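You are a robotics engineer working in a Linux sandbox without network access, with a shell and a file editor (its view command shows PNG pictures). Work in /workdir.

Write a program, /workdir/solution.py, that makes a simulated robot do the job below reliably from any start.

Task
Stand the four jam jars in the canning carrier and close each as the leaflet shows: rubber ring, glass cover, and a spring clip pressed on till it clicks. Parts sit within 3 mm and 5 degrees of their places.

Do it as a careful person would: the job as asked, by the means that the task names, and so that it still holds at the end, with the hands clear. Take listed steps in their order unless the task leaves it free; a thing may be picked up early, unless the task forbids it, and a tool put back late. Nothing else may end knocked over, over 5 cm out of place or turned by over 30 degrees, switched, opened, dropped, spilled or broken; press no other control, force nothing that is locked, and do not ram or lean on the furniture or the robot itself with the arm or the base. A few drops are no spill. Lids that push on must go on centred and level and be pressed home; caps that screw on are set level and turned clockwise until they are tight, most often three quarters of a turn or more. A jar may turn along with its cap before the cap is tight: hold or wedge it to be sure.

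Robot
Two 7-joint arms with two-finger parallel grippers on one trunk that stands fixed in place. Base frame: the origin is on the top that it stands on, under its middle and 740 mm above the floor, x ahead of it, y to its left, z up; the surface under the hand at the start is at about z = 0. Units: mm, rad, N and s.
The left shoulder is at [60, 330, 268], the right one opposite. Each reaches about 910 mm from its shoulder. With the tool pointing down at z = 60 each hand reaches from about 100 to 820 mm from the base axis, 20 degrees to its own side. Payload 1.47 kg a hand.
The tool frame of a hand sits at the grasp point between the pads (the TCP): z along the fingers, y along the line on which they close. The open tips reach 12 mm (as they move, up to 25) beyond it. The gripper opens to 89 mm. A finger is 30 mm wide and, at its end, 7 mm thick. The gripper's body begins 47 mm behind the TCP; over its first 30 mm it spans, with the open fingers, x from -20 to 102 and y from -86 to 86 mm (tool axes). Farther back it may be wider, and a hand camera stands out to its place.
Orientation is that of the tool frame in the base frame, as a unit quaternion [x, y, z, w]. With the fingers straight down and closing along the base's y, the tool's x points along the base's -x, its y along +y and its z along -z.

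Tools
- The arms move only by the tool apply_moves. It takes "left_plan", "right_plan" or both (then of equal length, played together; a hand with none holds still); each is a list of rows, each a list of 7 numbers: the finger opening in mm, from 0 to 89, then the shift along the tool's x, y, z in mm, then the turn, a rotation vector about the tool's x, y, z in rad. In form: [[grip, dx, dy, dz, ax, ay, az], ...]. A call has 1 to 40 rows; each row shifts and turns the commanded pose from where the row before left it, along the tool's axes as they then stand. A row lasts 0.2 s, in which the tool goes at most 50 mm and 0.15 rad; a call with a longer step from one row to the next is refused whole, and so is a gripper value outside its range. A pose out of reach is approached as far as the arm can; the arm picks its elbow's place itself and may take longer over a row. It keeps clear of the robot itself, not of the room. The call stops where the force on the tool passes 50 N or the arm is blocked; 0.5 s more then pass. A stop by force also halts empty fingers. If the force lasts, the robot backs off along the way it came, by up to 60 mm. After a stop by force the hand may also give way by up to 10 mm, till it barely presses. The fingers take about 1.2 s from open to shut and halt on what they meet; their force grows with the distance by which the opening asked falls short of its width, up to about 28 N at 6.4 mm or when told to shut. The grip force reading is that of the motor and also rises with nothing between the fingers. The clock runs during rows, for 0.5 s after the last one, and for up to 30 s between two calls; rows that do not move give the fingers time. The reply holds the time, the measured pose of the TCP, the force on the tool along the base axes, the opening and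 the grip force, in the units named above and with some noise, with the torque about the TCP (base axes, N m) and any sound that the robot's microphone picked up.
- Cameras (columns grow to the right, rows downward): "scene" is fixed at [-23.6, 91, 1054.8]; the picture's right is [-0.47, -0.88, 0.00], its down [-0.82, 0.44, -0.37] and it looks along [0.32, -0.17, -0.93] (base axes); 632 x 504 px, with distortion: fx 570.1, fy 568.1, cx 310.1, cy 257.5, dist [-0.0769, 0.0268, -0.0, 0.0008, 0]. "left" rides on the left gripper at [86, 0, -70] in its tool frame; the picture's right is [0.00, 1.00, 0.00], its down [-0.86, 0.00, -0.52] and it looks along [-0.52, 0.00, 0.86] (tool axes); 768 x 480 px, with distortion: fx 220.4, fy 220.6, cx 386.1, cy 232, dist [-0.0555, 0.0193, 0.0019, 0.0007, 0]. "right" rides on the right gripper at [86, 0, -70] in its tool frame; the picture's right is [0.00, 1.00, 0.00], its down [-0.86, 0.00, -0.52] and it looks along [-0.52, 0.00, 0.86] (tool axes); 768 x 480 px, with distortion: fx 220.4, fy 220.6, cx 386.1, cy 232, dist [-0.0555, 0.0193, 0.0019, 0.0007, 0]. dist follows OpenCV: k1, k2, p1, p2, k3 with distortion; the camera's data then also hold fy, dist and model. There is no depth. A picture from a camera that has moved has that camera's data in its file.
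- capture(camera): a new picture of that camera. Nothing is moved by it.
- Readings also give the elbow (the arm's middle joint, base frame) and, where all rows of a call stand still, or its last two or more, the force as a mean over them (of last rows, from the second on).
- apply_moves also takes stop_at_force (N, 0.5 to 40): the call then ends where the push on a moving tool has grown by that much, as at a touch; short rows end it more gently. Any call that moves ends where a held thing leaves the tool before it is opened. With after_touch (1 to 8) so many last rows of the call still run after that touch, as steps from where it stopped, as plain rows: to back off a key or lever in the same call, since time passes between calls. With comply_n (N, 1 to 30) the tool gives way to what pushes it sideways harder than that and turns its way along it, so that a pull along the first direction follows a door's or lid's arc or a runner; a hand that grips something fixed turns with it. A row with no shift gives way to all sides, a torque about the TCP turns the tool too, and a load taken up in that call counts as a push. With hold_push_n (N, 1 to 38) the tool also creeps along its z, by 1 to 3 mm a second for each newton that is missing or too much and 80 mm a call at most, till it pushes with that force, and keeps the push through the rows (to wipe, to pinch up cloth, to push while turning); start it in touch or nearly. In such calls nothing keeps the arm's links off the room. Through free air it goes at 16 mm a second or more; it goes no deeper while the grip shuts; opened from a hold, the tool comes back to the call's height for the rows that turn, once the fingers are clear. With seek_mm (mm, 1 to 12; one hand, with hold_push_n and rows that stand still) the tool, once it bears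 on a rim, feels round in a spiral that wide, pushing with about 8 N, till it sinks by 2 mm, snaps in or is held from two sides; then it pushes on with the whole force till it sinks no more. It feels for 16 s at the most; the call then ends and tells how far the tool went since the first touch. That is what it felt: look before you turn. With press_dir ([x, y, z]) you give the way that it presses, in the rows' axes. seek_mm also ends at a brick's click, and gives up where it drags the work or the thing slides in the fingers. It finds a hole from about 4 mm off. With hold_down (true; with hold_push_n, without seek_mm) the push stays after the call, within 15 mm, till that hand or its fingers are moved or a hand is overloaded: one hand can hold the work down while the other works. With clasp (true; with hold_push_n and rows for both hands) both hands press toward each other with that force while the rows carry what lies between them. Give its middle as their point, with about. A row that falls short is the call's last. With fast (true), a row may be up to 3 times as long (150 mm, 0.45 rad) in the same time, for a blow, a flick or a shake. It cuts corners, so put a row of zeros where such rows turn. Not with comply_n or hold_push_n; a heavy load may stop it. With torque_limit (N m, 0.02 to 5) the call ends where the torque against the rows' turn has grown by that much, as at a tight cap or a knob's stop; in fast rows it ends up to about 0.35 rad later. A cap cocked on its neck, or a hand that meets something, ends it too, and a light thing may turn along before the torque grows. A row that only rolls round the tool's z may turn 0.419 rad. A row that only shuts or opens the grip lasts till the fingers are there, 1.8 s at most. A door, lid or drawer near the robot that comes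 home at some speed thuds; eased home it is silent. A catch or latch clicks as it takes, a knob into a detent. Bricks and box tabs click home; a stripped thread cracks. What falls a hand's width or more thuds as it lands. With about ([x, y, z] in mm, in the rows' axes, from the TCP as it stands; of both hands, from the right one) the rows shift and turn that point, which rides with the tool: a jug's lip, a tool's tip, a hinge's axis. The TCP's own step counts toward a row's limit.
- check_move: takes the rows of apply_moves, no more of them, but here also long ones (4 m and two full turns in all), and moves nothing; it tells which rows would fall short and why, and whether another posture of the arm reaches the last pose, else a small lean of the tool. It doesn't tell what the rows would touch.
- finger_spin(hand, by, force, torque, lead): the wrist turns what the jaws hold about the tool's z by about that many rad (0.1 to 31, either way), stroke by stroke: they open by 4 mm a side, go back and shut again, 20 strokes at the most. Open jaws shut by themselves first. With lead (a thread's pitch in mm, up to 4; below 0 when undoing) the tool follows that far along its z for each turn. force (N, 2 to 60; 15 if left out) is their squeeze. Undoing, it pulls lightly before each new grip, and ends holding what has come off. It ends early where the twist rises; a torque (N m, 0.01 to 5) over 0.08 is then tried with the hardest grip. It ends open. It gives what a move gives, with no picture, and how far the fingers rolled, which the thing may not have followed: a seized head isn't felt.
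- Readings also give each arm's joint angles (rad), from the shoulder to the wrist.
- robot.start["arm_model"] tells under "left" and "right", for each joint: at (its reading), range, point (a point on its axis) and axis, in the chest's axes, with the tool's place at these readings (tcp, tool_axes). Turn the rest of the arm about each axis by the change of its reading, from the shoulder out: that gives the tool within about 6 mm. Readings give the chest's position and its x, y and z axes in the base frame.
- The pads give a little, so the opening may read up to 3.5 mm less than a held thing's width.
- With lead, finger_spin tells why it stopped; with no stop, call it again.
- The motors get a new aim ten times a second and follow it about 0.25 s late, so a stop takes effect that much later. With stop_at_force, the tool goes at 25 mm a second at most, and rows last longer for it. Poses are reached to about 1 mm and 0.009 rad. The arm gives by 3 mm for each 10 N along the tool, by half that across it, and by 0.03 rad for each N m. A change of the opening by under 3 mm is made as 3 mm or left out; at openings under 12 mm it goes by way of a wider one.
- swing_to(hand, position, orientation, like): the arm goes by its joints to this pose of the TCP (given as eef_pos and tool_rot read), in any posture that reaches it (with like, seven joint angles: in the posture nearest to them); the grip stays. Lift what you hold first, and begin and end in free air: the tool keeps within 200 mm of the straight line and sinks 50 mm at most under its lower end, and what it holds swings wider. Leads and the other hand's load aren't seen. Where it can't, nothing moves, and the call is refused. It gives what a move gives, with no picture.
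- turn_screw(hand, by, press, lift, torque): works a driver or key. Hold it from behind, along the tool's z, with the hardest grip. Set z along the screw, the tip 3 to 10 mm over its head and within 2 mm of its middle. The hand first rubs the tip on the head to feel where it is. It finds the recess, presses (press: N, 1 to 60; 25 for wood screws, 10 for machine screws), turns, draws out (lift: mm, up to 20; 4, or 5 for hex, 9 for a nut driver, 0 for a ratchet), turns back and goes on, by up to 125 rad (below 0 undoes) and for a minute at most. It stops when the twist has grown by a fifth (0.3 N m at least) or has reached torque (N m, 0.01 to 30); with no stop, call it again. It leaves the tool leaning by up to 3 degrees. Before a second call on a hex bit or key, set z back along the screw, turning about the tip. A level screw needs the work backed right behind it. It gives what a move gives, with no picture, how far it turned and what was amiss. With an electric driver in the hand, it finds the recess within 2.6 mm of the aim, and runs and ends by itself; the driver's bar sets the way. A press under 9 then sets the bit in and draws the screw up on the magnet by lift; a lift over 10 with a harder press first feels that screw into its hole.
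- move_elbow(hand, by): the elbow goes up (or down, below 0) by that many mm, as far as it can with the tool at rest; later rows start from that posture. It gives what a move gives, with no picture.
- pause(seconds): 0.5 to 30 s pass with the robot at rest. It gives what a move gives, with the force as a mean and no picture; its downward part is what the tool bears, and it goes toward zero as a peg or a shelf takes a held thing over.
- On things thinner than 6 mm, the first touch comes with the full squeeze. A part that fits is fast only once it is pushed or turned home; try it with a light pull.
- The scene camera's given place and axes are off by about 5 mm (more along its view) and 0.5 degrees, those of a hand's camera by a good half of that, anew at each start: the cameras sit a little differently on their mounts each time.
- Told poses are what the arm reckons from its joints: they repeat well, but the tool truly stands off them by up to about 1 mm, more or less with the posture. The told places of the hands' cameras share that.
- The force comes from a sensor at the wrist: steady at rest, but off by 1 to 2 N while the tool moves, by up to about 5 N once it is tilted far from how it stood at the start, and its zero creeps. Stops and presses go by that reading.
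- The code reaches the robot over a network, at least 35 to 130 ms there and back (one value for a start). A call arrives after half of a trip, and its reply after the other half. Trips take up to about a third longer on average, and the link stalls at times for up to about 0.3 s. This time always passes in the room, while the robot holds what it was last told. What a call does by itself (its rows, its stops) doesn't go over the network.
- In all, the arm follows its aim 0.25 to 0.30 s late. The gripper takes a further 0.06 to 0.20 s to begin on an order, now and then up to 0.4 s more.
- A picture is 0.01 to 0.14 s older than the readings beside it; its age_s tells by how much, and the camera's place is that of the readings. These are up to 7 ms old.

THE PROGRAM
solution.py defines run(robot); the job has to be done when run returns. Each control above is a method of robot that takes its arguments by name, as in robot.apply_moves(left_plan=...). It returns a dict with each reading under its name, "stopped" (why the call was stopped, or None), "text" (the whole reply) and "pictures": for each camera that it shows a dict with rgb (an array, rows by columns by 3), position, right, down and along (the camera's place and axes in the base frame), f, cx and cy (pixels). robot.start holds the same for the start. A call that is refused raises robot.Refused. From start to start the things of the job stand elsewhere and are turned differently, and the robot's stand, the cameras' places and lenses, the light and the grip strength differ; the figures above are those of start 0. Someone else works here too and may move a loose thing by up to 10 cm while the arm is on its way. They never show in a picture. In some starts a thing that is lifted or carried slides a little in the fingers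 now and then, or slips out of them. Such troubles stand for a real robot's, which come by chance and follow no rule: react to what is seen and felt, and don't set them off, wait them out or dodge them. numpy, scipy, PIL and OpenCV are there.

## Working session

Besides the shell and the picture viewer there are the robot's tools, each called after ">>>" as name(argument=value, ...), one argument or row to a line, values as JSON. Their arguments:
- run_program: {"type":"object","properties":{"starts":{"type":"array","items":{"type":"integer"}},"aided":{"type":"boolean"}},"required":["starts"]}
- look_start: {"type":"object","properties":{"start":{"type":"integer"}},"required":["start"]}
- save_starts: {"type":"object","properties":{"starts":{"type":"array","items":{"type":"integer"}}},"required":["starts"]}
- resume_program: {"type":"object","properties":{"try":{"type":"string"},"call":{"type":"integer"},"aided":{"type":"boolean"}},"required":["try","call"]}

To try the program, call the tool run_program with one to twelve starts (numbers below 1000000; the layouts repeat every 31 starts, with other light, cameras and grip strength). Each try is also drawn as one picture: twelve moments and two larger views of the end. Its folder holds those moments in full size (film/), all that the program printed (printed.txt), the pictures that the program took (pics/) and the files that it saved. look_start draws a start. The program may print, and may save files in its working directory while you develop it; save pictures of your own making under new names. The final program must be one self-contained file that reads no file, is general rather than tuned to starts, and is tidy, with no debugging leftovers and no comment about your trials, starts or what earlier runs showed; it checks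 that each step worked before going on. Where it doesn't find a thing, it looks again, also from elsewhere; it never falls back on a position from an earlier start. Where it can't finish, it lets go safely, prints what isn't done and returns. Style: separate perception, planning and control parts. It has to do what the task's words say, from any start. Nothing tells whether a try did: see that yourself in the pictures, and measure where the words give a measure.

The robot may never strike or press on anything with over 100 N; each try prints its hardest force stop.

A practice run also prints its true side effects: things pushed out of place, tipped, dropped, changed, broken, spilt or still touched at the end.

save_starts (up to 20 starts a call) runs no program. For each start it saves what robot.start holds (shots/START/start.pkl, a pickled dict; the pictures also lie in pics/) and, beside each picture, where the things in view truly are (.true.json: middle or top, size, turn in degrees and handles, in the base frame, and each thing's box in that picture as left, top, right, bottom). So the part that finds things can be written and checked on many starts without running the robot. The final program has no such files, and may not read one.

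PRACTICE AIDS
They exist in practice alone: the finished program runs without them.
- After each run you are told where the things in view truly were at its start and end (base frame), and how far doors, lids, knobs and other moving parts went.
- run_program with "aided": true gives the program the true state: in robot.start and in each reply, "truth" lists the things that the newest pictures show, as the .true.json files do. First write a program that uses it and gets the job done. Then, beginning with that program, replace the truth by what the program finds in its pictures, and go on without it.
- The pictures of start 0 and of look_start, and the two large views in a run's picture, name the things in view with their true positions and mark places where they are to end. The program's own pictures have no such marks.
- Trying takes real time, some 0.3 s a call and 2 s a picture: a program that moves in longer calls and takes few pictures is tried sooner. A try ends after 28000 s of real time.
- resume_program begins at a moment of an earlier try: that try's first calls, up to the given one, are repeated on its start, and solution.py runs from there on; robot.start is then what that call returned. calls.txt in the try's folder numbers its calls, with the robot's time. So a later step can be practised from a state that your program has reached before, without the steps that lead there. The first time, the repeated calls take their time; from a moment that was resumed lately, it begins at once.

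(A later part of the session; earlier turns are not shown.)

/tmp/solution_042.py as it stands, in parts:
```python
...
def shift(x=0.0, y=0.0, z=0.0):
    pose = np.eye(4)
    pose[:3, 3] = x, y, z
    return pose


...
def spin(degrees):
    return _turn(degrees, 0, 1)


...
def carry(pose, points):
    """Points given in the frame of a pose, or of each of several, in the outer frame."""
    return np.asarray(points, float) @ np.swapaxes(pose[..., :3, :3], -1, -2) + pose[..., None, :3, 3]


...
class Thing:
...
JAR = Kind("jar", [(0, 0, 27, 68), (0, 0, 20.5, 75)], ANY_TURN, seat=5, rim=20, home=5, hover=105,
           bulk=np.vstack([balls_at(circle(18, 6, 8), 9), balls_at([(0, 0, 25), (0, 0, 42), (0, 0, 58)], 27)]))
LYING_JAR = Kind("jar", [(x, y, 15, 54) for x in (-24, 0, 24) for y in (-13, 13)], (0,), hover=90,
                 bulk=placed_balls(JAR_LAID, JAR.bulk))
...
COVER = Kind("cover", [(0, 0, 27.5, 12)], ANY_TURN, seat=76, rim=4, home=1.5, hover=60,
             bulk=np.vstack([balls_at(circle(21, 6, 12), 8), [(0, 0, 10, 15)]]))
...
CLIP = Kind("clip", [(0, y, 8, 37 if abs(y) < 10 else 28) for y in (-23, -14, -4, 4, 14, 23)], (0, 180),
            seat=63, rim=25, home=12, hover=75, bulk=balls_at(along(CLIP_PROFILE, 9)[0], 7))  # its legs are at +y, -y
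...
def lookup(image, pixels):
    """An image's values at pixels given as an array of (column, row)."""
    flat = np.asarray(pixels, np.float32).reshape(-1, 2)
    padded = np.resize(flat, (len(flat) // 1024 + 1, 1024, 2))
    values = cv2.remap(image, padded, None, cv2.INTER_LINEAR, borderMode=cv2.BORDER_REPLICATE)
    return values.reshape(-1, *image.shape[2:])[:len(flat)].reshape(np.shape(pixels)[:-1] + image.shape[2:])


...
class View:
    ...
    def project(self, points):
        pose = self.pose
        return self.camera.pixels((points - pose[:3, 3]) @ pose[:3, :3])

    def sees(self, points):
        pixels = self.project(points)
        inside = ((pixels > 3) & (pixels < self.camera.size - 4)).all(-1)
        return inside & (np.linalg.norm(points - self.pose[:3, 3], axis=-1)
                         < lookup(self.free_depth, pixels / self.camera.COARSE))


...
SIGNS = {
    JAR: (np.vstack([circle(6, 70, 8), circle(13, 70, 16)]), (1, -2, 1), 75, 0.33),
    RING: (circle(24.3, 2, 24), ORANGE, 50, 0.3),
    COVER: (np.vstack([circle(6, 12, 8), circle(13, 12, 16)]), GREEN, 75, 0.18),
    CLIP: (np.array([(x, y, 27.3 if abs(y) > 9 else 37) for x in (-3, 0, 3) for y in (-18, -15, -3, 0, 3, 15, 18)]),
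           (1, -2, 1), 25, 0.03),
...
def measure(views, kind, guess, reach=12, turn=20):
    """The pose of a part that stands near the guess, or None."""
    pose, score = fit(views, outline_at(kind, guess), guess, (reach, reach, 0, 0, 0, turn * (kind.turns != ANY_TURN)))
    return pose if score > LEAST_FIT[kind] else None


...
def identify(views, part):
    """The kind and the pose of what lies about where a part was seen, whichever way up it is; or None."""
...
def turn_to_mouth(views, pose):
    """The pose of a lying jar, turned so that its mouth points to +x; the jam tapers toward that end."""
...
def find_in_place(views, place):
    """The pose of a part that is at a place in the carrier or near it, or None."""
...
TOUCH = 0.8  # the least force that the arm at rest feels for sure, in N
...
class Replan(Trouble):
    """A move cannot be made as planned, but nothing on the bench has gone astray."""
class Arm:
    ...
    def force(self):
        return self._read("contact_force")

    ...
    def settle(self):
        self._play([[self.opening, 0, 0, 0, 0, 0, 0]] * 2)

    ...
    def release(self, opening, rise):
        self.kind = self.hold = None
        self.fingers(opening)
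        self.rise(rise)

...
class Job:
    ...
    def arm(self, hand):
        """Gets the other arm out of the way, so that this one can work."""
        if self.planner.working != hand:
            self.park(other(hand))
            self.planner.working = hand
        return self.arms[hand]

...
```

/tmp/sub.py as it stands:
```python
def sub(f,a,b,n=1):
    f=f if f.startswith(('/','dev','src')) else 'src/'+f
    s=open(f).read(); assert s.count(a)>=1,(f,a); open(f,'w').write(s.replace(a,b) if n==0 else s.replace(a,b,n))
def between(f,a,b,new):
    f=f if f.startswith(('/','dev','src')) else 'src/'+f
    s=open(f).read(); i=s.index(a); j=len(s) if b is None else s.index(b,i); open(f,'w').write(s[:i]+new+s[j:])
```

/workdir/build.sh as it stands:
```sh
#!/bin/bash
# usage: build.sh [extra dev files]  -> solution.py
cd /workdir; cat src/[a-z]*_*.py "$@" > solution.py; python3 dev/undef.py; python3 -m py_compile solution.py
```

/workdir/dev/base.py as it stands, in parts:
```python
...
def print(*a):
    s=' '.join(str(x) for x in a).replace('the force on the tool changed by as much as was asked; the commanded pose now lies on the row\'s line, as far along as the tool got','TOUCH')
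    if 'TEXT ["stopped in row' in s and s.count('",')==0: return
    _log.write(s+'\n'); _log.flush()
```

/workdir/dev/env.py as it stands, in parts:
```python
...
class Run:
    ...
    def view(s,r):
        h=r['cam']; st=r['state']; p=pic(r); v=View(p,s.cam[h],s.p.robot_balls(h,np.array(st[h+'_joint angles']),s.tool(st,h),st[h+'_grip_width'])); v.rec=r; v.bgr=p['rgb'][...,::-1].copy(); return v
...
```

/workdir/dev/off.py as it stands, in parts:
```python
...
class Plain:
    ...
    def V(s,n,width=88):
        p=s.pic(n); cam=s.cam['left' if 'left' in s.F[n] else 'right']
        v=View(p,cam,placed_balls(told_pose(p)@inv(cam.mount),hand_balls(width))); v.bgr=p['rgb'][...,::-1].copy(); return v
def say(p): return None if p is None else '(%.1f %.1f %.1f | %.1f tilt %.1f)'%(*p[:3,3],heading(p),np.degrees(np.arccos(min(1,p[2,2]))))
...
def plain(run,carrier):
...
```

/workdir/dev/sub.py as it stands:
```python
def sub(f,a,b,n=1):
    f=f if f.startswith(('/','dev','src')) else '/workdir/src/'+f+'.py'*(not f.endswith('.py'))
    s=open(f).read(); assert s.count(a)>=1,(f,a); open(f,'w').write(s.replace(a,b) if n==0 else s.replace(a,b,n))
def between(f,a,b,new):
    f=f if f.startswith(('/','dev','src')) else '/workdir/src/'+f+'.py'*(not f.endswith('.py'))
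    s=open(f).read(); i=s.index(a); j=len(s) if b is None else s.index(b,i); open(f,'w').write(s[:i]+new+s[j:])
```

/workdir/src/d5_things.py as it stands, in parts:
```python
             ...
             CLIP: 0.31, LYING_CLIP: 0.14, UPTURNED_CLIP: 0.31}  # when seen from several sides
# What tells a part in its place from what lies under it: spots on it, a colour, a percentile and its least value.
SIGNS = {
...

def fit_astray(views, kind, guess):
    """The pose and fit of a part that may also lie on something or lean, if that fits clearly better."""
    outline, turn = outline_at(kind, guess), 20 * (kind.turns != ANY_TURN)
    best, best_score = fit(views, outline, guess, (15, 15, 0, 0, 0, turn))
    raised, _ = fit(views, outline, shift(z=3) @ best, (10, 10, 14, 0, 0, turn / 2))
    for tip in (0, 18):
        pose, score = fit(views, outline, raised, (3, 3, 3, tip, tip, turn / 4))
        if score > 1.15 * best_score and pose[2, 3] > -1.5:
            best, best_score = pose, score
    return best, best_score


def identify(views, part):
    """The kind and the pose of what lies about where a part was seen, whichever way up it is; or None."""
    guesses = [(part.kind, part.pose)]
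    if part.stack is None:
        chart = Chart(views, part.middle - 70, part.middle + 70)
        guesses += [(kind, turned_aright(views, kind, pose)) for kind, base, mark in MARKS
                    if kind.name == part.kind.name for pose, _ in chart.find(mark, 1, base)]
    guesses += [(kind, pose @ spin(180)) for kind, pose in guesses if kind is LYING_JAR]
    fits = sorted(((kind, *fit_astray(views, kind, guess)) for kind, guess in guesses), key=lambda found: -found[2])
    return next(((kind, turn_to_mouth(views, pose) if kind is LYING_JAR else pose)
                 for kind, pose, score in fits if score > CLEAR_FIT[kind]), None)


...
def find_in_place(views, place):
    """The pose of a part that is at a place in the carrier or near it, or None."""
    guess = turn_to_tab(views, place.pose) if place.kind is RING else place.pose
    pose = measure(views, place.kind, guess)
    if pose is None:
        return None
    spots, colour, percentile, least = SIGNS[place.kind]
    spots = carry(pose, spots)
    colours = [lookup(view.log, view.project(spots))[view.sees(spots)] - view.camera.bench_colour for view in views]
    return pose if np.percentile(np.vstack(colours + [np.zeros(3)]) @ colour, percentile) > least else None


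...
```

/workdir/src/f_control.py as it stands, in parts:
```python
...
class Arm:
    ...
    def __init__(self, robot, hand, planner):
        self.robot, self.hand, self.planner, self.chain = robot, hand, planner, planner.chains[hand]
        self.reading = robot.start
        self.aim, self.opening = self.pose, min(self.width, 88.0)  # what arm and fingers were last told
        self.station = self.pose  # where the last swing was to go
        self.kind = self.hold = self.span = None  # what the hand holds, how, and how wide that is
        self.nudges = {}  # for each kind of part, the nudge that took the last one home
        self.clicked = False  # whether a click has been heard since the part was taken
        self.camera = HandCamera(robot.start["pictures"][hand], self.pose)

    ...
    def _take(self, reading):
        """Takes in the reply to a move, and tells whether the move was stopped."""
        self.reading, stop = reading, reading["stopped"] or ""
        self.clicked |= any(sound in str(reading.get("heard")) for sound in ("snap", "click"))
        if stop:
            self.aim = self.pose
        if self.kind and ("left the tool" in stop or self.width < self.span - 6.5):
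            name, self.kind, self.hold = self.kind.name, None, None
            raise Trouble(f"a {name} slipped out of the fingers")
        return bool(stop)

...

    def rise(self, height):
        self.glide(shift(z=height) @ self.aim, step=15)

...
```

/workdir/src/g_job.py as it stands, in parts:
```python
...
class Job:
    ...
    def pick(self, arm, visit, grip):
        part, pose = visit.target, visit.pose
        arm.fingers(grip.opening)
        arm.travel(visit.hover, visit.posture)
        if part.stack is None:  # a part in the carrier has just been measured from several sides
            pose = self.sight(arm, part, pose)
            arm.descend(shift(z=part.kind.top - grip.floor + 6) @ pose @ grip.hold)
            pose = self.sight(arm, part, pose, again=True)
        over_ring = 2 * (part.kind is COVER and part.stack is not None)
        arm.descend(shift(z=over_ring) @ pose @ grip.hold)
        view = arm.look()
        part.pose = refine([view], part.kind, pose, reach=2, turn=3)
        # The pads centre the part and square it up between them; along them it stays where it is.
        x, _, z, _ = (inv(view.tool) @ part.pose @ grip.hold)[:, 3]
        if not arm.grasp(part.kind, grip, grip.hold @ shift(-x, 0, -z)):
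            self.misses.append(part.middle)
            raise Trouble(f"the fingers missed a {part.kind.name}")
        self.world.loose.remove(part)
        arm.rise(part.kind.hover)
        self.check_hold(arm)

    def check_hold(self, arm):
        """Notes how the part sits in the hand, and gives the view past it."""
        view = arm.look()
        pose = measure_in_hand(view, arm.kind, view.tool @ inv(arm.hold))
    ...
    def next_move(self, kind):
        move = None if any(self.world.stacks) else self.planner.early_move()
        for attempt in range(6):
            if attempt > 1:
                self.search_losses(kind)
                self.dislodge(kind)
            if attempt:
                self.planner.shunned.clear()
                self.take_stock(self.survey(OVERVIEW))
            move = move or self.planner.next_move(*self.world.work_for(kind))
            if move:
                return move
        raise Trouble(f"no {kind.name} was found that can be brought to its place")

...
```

>>> resume_program(
  try="042_start245",
  call=712,
  aided=true,
)

```text
start 245: the program crashed; ended at 944 s after 2 calls; force stops 0; side effects: none; picture: runs/044_start245/film.png
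truly, at the start (base frame, mm): canning carrier middle [331.0, 40.0, 33.0], turned -179.0 degrees; fresh jam jar middle [265.0, 487.0, 38.0], turned 145.0 degrees; rubber sealing ring middle [279.0, -157.0, 17.0], turned -88.0 degrees; glass cover middle [174.0, 199.0, 6.0], turned -30.0 degrees; fresh jam jar middle [529.0, 197.0, 38.0], turned -42.0 degrees; rubber sealing ring middle [285.0, -244.0, 17.0], turned -94.0 degrees; glass cover middle [444.0, 426.0, 6.0], turned -116.0 degrees; fresh jam jar middle [457.0, 327.0, 38.0], turned 54.0 degrees; rubber sealing ring middle [370.0, -155.0, 17.0], turned -90.0 degrees; glass cover middle [375.0, 206.0, 6.0], turned 0.0 degrees; fresh jam jar middle [280.0, 233.0, 38.0], turned -36.0 degrees; rubber sealing ring middle [370.0, -245.0, 17.0], turned -90.0 degrees; glass cover middle [300.0, 348.0, 6.0], turned 66.0 degrees; spring clip middle [106.0, -42.0, 7.0], turned -165.0 degrees; spring clip middle [193.0, -423.0, 7.0], turned -1.0 degrees; spring clip middle [503.0, 100.0, 7.0], turned 98.0 degrees
truly, at the end (base frame, mm): canning carrier middle [331.0, 40.0, 33.0], turned -179.0 degrees; fresh jam jar middle [373.0, 85.0, 43.0], turned 71.0 degrees; rubber sealing ring middle [373.0, 90.0, 75.0], turned -179.0 degrees; glass cover middle [286.0, 82.0, 82.0], turned -59.0 degrees; fresh jam jar middle [374.0, -1.0, 43.0], turned -134.0 degrees; rubber sealing ring middle [288.0, 1.0, 75.0], turned -178.0 degrees; glass cover middle [288.0, -3.0, 82.0], turned -175.0 degrees; fresh jam jar middle [289.0, -4.0, 43.0], turned -6.0 degrees; rubber sealing ring middle [374.0, 3.0, 75.0], turned -177.0 degrees; glass cover middle [374.0, 85.0, 82.0], turned -14.0 degrees; fresh jam jar middle [287.0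, 82.0, 43.0], turned -140.0 degrees; rubber sealing ring middle [286.0, 87.0, 75.0], turned -179.0 degrees; glass cover middle [465.0, 37.0, 6.0], turned -139.0 degrees; spring clip middle [106.0, -42.0, 7.0], turned -165.0 degrees; spring clip middle [193.0, -423.0, 7.0], turned -1.0 degrees; spring clip middle [287.0, 82.0, 82.0], turned 1.0 degrees
t: 942.6
left_eef_pos: [186.3, 149.6, 590.4]
left_tool_rot: [1.0, 0.0, 0.001, 0.001]
left_contact_force: [0.1, -0.1, -0.1]
left_wrist_torque: [0.04, 0.03, -0.01]
left_grip_width: 71.7
left_gripper_force: 0.0
left_joint angles: [0.894, -0.412, 0.031, 1.285, 0.016, 2.265, 0.934]
left_elbow: [15.1, 383.0, 558.0]
right_eef_pos: [288.8, -6.1, 125.3]
right_tool_rot: [0.699, 0.715, 0.002, 0.0]
right_contact_force: [-0.8, -0.3, 1.7]
right_wrist_torque: [-0.09, -0.05, 0.01]
right_grip_width: 9.0
right_gripper_force: 0.0
right_joint angles: [0.915, -0.091, 0.042, 2.464, 0.005, 0.763, -0.641]
right_elbow: [74.1, -308.0, 565.0]
right joints allow a turn about the tool's z of: [3.665, -2.443]
chest position: [0.1, -0.2, 268.0]
chest axes: [[1.0, 0.0, 0.0], [0.0, 1.0, 0.0], [0.0, 0.0, 1.0]]
heard: snap
stopped in row 1 (right hand): the held thing left the tool; the commanded pose is now the measured one
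start! [288.8, -6.1, 125.3] [-0.8, -0.3, 1.7] 9.0 stopped in row 1 (right hand): the held thing left the tool; the commanded pose is now the measured one snap [('canning c', [331.0, 40.0, 33.0], 0), ('fresh jam', [374.0, -1.0, 43.0], 0), ('glass cov', [288.0, -3.0, 82.0], 0), ('fresh jam', [289.0, -4.0, 43.0], 0), ('glass cov', [465.0, 37.0, 6.0], 180), ('spring cl', [106.0, -42.0, 7.0], 90), ('spring cl', [193.0, -423.0, 7.0], 90), ('spring cl', [287.0, 82.0, 82.0], 0)]
open [288.9, -6.1, 125.2] [-0.4, 0.5, 0.0] 31.7 None None 
Traceback (most recent call last):
  File "solution.py", line 12, in run
    r = robot.capture(camera="right"); show("cap!", r)
                                       ~~~~^^^^^^^^^^^
  File "solution.py", line 7, in show
    print(tag, r["right_eef_pos"], r["right_contact_force"], r["right_grip_width"], r["stopped"], r.get("heard"), tr)
               ~^^^^^^^^^^^^^^^^^
KeyError: 'right_eef_pos'
```

```bash
cd /workdir; sed -i 's/print(tag, r\["right_eef_pos"\], r\["right_contact_force"\], r\["right_grip_width"\], r\["stopped"\], r.get("heard"), tr)/print(tag, r.get("right_eef_pos"), r.get("right_contact_force"), r.get("right_grip_width"), r.get("stopped"), r.get("heard"), tr)/; s/    r = robot.capture(camera="right"); show("cap!", r)/    show("cap!", robot.capture(camera="right"))/; s/    print(r\["text"\]\[:1500\])/    pass/' solution.py; cat solution.py | head -16
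```

```text
import numpy as np
def run(robot):
    r = robot.start
    pass
    def show(tag, r):
        tr = [(t["name"][:9], t["centre"], t.get("tilt")) for t in r.get("truth", []) if t["name"][:3] in ("can", "spr") or (t["name"][:3] in ("gla", "fre") and t["centre"][1] < 50)] if tag.endswith("!") else ""
        print(tag, r.get("right_eef_pos"), r.get("right_contact_force"), r.get("right_grip_width"), r.get("stopped"), r.get("heard"), tr)
    def go(g, dz, n=1, **k):
        return robot.apply_moves(right_plan=[[g, 0, 0, dz / n, 0, 0, 0]] * n, **k)
    show("start!", r)
    r = go(32, 0, 2); show("open", r)
    show("cap!", robot.capture(camera="right"))
    z = r["right_eef_pos"][2]
    r = go(32, z - 117.5, 8, stop_at_force=4); show("down", r)
    r = go(9.6, 0, 2); show("shut", r)
    r = go(9.6, 0, 2); show("rest", r)
```

>>> resume_program(
  try="042_start245",
  call=712,
  aided=true,
)

```text
start 245: the program ran to its end; ended at 963 s after 18 calls; force stops 0; side effects: none; picture: runs/045_start245/film.png
truly, at the start (base frame, mm): canning carrier middle [331.0, 40.0, 33.0], turned -179.0 degrees; fresh jam jar middle [265.0, 487.0, 38.0], turned 145.0 degrees; rubber sealing ring middle [279.0, -157.0, 17.0], turned -88.0 degrees; glass cover middle [174.0, 199.0, 6.0], turned -30.0 degrees; fresh jam jar middle [529.0, 197.0, 38.0], turned -42.0 degrees; rubber sealing ring middle [285.0, -244.0, 17.0], turned -94.0 degrees; glass cover middle [444.0, 426.0, 6.0], turned -116.0 degrees; fresh jam jar middle [457.0, 327.0, 38.0], turned 54.0 degrees; rubber sealing ring middle [370.0, -155.0, 17.0], turned -90.0 degrees; glass cover middle [375.0, 206.0, 6.0], turned 0.0 degrees; fresh jam jar middle [280.0, 233.0,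 38.0], turned -36.0 degrees; rubber sealing ring middle [370.0, -245.0, 17.0], turned -90.0 degrees; glass cover middle [300.0, 348.0, 6.0], turned 66.0 degrees; spring clip middle [106.0, -42.0, 7.0], turned -165.0 degrees; spring clip middle [193.0, -423.0, 7.0], turned -1.0 degrees; spring clip middle [503.0, 100.0, 7.0], turned 98.0 degrees
truly, at the end (base frame, mm): canning carrier middle [331.0, 40.0, 33.0], turned -179.0 degrees; fresh jam jar middle [373.0, 85.0, 43.0], turned 71.0 degrees; rubber sealing ring middle [373.0, 90.0, 75.0], turned -179.0 degrees; glass cover middle [286.0, 82.0, 82.0], turned -59.0 degrees; fresh jam jar middle [374.0, -1.0, 43.0], turned -134.0 degrees; rubber sealing ring middle [289.0, 2.0, 75.0], turned -178.0 degrees; glass cover middle [289.0, -2.0, 82.0], turned -175.0 degrees; fresh jam jar middle [290.0, -3.0, 43.0], turned -6.0 degrees; rubber sealing ring middle [374.0, 3.0, 75.0], turned -177.0 degrees; glass cover middle [374.0, 85.0, 82.0], turned -14.0 degrees; fresh jam jar middle [287.0, 82.0, 43.0], turned -140.0 degrees; rubber sealing ring middle [286.0, 87.0, 75.0], turned -179.0 degrees; glass cover middle [465.0, 37.0, 6.0], turned -139.0 degrees; spring clip middle [106.0, -42.0, 7.0], turned -165.0 degrees; spring clip middle [193.0, -423.0, 7.0], turned -1.0 degrees; spring clip middle [287.0, 82.0, 82.0], turned 1.0 degrees
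start! [288.8, -6.1, 125.3] [-0.8, -0.3, 1.7] 9.0 stopped in row 1 (right hand): the held thing left the tool; the commanded pose is now the measured one snap [('canning c', [331.0, 40.0, 33.0], 0), ('fresh jam', [374.0, -1.0, 43.0], 0), ('glass cov', [288.0, -3.0, 82.0], 0), ('fresh jam', [289.0, -4.0, 43.0], 0), ('glass cov', [465.0, 37.0, 6.0], 180), ('spring cl', [106.0, -42.0, 7.0], 90), ('spring cl', [193.0, -423.0, 7.0], 90), ('spring cl', [287.0, 82.0, 82.0], 0)]
open [288.9, -6.1, 125.2] [-0.4, 0.5, 0.0] 31.7 None None 
cap! None None None None None [('canning c', [331.0, 40.0, 33.0], 0), ('fresh jam', [374.0, -1.0, 43.0], 0), ('glass cov', [288.0, -3.0, 82.0], 0), ('fresh jam', [289.0, -4.0, 43.0], 0), ('glass cov', [465.0, 37.0, 6.0], 180), ('spring cl', [106.0, -42.0, 7.0], 90), ('spring cl', [193.0, -423.0, 7.0], 90), ('spring cl', [287.0, 82.0, 82.0], 0)]
down [289.1, -5.8, 117.1] [-0.3, 0.4, 0.0] 31.7 None None 
shut [289.0, -6.0, 116.8] [-0.1, 0.5, 0.0] 21.1 None None 
rest [289.0, -6.0, 116.8] [-0.2, 0.4, -0.1] 21.1 None None 
pull [288.9, -6.2, 118.2] [-0.4, 0.5, 0.0] 20.5 None None 
pull [289.8, -5.8, 119.8] [-0.5, 0.5, -2.8] 19.5 None None 
pull [289.9, -5.9, 119.8] [-0.3, 0.6, -2.4] 19.5 None None 
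pull [288.9, -5.5, 121.3] [-0.4, 0.2, -2.7] 18.2 None None 
pull [289.0, -5.5, 122.1] [-0.3, 0.5, -3.1] 17.9 None None 
pull [288.9, -5.5, 123.0] [0.0, 0.6, -3.2] 17.6 None None 
pull [288.9, -5.5, 124.2] [-0.3, 0.6, -3.2] 17.6 None None 
pull [289.1, -5.6, 125.3] [-0.4, 0.5, -3.0] 17.3 None None 
cap! None None None None None [('canning c', [331.0, 40.0, 33.0], 0), ('fresh jam', [374.0, -1.0, 43.0], 0), ('glass cov', [288.0, -3.0, 84.0], 1), ('fresh jam', [289.0, -4.0, 45.0], 1), ('glass cov', [465.0, 37.0, 6.0], 180), ('spring cl', [106.0, -42.0, 7.0], 90), ('spring cl', [193.0, -423.0, 7.0], 90), ('spring cl', [287.0, 82.0, 82.0], 0)]
back [289.9, -4.9, 122.7] [-2.4, -2.4, 9.2] 17.3 None None 
open [290.0, -4.8, 121.8] [-0.4, 0.4, 0.1] 32.3 None None 
up [288.9, -6.2, 192.5] [-0.4, 0.4, -0.3] 32.3 None None 
cap! None None None None None [('canning c', [331.0, 40.0, 33.0], 0), ('fresh jam', [374.0, -1.0, 43.0], 0), ('glass cov', [289.0, -2.0, 82.0], 0), ('fresh jam', [290.0, -3.0, 43.0], 0), ('glass cov', [465.0, 37.0, 6.0], 180), ('spring cl', [106.0, -42.0, 7.0], 90), ('spring cl', [193.0, -423.0, 7.0], 90), ('spring cl', [287.0, 82.0, 82.0], 0)]
```

```bash
cd /workdir; cat > /tmp/ed.py <<'E'
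exec(open('/workdir/dev/sub.py').read())
sub('f_control','''        self.clicked |= any(sound in str(reading.get("heard")) for sound in ("snap", "click"))
''','''        self.clicked |= self.kind is CLIP and any(sound in str(reading.get("heard")) for sound in ("snap", "click"))
''')
sub('f_control','''        if self.kind and ("left the tool" in stop''','''        if self.kind and not self.clicked and ("left the tool" in stop''')
sub('f_control','''# whether a click has been heard since the part was taken''','''# whether the part last taken is a clip that has been heard to click on''')
sub('f_control','''    def rise(self, height):
''','''    def meets_weight(self):
        """Pulls lightly on what is held; tells whether something heavier hangs on to it."""
        self.settle()
        rest = self.force
        self.rise(3)
        self.settle()
        return self.force[2] < rest[2] - 2 * TOUCH

    def rise(self, height):
''')
sub('g_job','''        self.world.loose.remove(part)
        arm.rise(part.kind.hover)
''','''        self.world.loose.remove(part)
        if part.kind is CLIP and part.stack is not None and arm.meets_weight():
            arm.release(grip.opening, 0)
            part.stack.append(part)
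            raise Replan("the clip is fast on its jar already")
        arm.rise(part.kind.hover)
''')
sub('g_job','''        for attempt in range(6):
            if attempt > 1:
''','''        for attempt in range(6):
            if attempt == 4:  # a spot may have been given up wrongly
                self.misses.clear()
            if attempt > 1:
''')
sub('d5_things','''def fit_astray(views, kind, guess):
''','''def shows_signs(views, kind, pose):
    """Whether the colours of a part show where they should."""
    spots, colour, percentile, least = SIGNS[kind]
    spots = carry(pose, spots)
    colours = [lookup(view.log, view.project(spots))[view.sees(spots)] - view.camera.bench_colour for view in views]
    return np.percentile(np.vstack(colours + [np.zeros(3)]) @ colour, percentile) > least


def fit_astray(views, kind, guess):
''')
sub('d5_things','''    if pose is None:
        return None
    spots, colour, percentile, least = SIGNS[place.kind]
    spots = carry(pose, spots)
    colours = [lookup(view.log, view.project(spots))[view.sees(spots)] - view.camera.bench_colour for view in views]
    return pose if np.percentile(np.vstack(colours + [np.zeros(3)]) @ colour, percentile) > least else None
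''','''    return pose if pose is not None and shows_signs(views, place.kind, pose) else None
''')
sub('d5_things','''    return next(((kind, turn_to_mouth(views, pose) if kind is LYING_JAR else pose)
''','''    kind, pose, score = fits[0]
    if kind is JAR and score > FAINT_JAR_FIT and shows_signs(views, kind, pose):
        return kind, pose
    return next(((kind, turn_to_mouth(views, pose) if kind is LYING_JAR else pose)
''')
sub('d5_things','''# What tells a part in its place from what lies under it: spots''','''FAINT_JAR_FIT = 0.25  # enough for a jar that the hand cannot get near, if its jam shows
# What tells a part from what lies under it: spots''')
E
python3 /tmp/ed.py && ./build.sh && python3 dev/lint.py; grep -n '.\{121,\}' src/*.py; diff /tmp/solution_042.py solution.py | head -120
cat > /tmp/t243.py <<'E'
exec(open('/workdir/dev/off.py').read())
r=plain('042_start243',(253,141,148))
for sel,xy in (([84,88,91],(128,455)),([341,344,347],(150,135))):
    f=identify([r.V(n) for n in sel],Thing(JAR,shift(*xy))); print(sel,f and say(f[1]))
r=plain('042_start245',(331,40,-179))
for xy,sel in (((288,-3),[834,837,840]),((373,85),[815,818,821])):
    for k in (CLIP,COVER): print(xy,k.name,say(find_in_place([r.V(n) for n in sel],Thing(k,shift(*xy,k.seat)@spin(-179+90)))))
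v=[r.V(n) for n in (824,827,831)]; print('bare jar, cover:',measure(v,COVER,shift(374,-1,76),5,3))
E
python3 /tmp/t243.py
```

```text
unused run
986c986,987
< # What tells a part in its place from what lies under it: spots on it, a colour, a percentile and its least value.
---
> FAINT_JAR_FIT = 0.25  # enough for a jar that the hand cannot get near, if its jam shows
> # What tells a part from what lies under it: spots on it, a colour, a percentile and its least value.
1011a1013,1020
> def shows_signs(views, kind, pose):
>     """Whether the colours of a part show where they should."""
>     spots, colour, percentile, least = SIGNS[kind]
>     spots = carry(pose, spots)
>     colours = [lookup(view.log, view.project(spots))[view.sees(spots)] - view.camera.bench_colour for view in views]
>     return np.percentile(np.vstack(colours + [np.zeros(3)]) @ colour, percentile) > least
> 
> 
1032a1042,1044
>     kind, pose, score = fits[0]
>     if kind is JAR and score > FAINT_JAR_FIT and shows_signs(views, kind, pose):
>         return kind, pose
1113,1118c1125
<     if pose is None:
<         return None
<     spots, colour, percentile, least = SIGNS[place.kind]
<     spots = carry(pose, spots)
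<     colours = [lookup(view.log, view.project(spots))[view.sees(spots)] - view.camera.bench_colour for view in views]
<     return pose if np.percentile(np.vstack(colours + [np.zeros(3)]) @ colour, percentile) > least else None
---
>     return pose if pose is not None and shows_signs(views, place.kind, pose) else None
1742c1749
<         self.clicked = False  # whether a click has been heard since the part was taken
---
>         self.clicked = False  # whether the part last taken is a clip that has been heard to click on
1767c1774
<         self.clicked |= any(sound in str(reading.get("heard")) for sound in ("snap", "click"))
---
>         self.clicked |= self.kind is CLIP and any(sound in str(reading.get("heard")) for sound in ("snap", "click"))
1770c1777
<         if self.kind and ("left the tool" in stop or self.width < self.span - 6.5):
---
>         if self.kind and not self.clicked and ("left the tool" in stop or self.width < self.span - 6.5):
1886a1894,1901
>     def meets_weight(self):
>         """Pulls lightly on what is held; tells whether something heavier hangs on to it."""
>         self.settle()
>         rest = self.force
>         self.rise(3)
>         self.settle()
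>         return self.force[2] < rest[2] - 2 * TOUCH
> 
2136a2152,2155
>         if part.kind is CLIP and part.stack is not None and arm.meets_weight():
>             arm.release(grip.opening, 0)
>             part.stack.append(part)
>             raise Replan("the clip is fast on its jar already")
2313a2333,2334
>             if attempt == 4:  # a spot may have been given up wrongly
>                 self.misses.clear()
[84, 88, 91] (123.4 461.2 0.0 | 0.0 tilt 0.0)
[341, 344, 347] (196.3 126.5 0.0 | 0.0 tilt 0.0)
(288, -3) clip (286.5 -4.8 63.0 | -88.5 tilt 0.0)
(288, -3) cover (286.9 -3.6 76.0 | -89.0 tilt 0.0)
(373, 85) clip None
(373, 85) cover (373.5 84.7 76.0 | -89.0 tilt 0.0)
bare jar, cover: None
```

```bash
cd /workdir; cp solution.py /tmp/solution_046.py; cp -r src /tmp/src_046; md5sum solution.py; python3 -c "import ast;ast.parse(open('solution.py').read())"; ls runs | grep -E "start(25[4-9]|26[01]|274|276)$"
```

```text
8f417a6e59dd167935d588cf95c14514  solution.py
```

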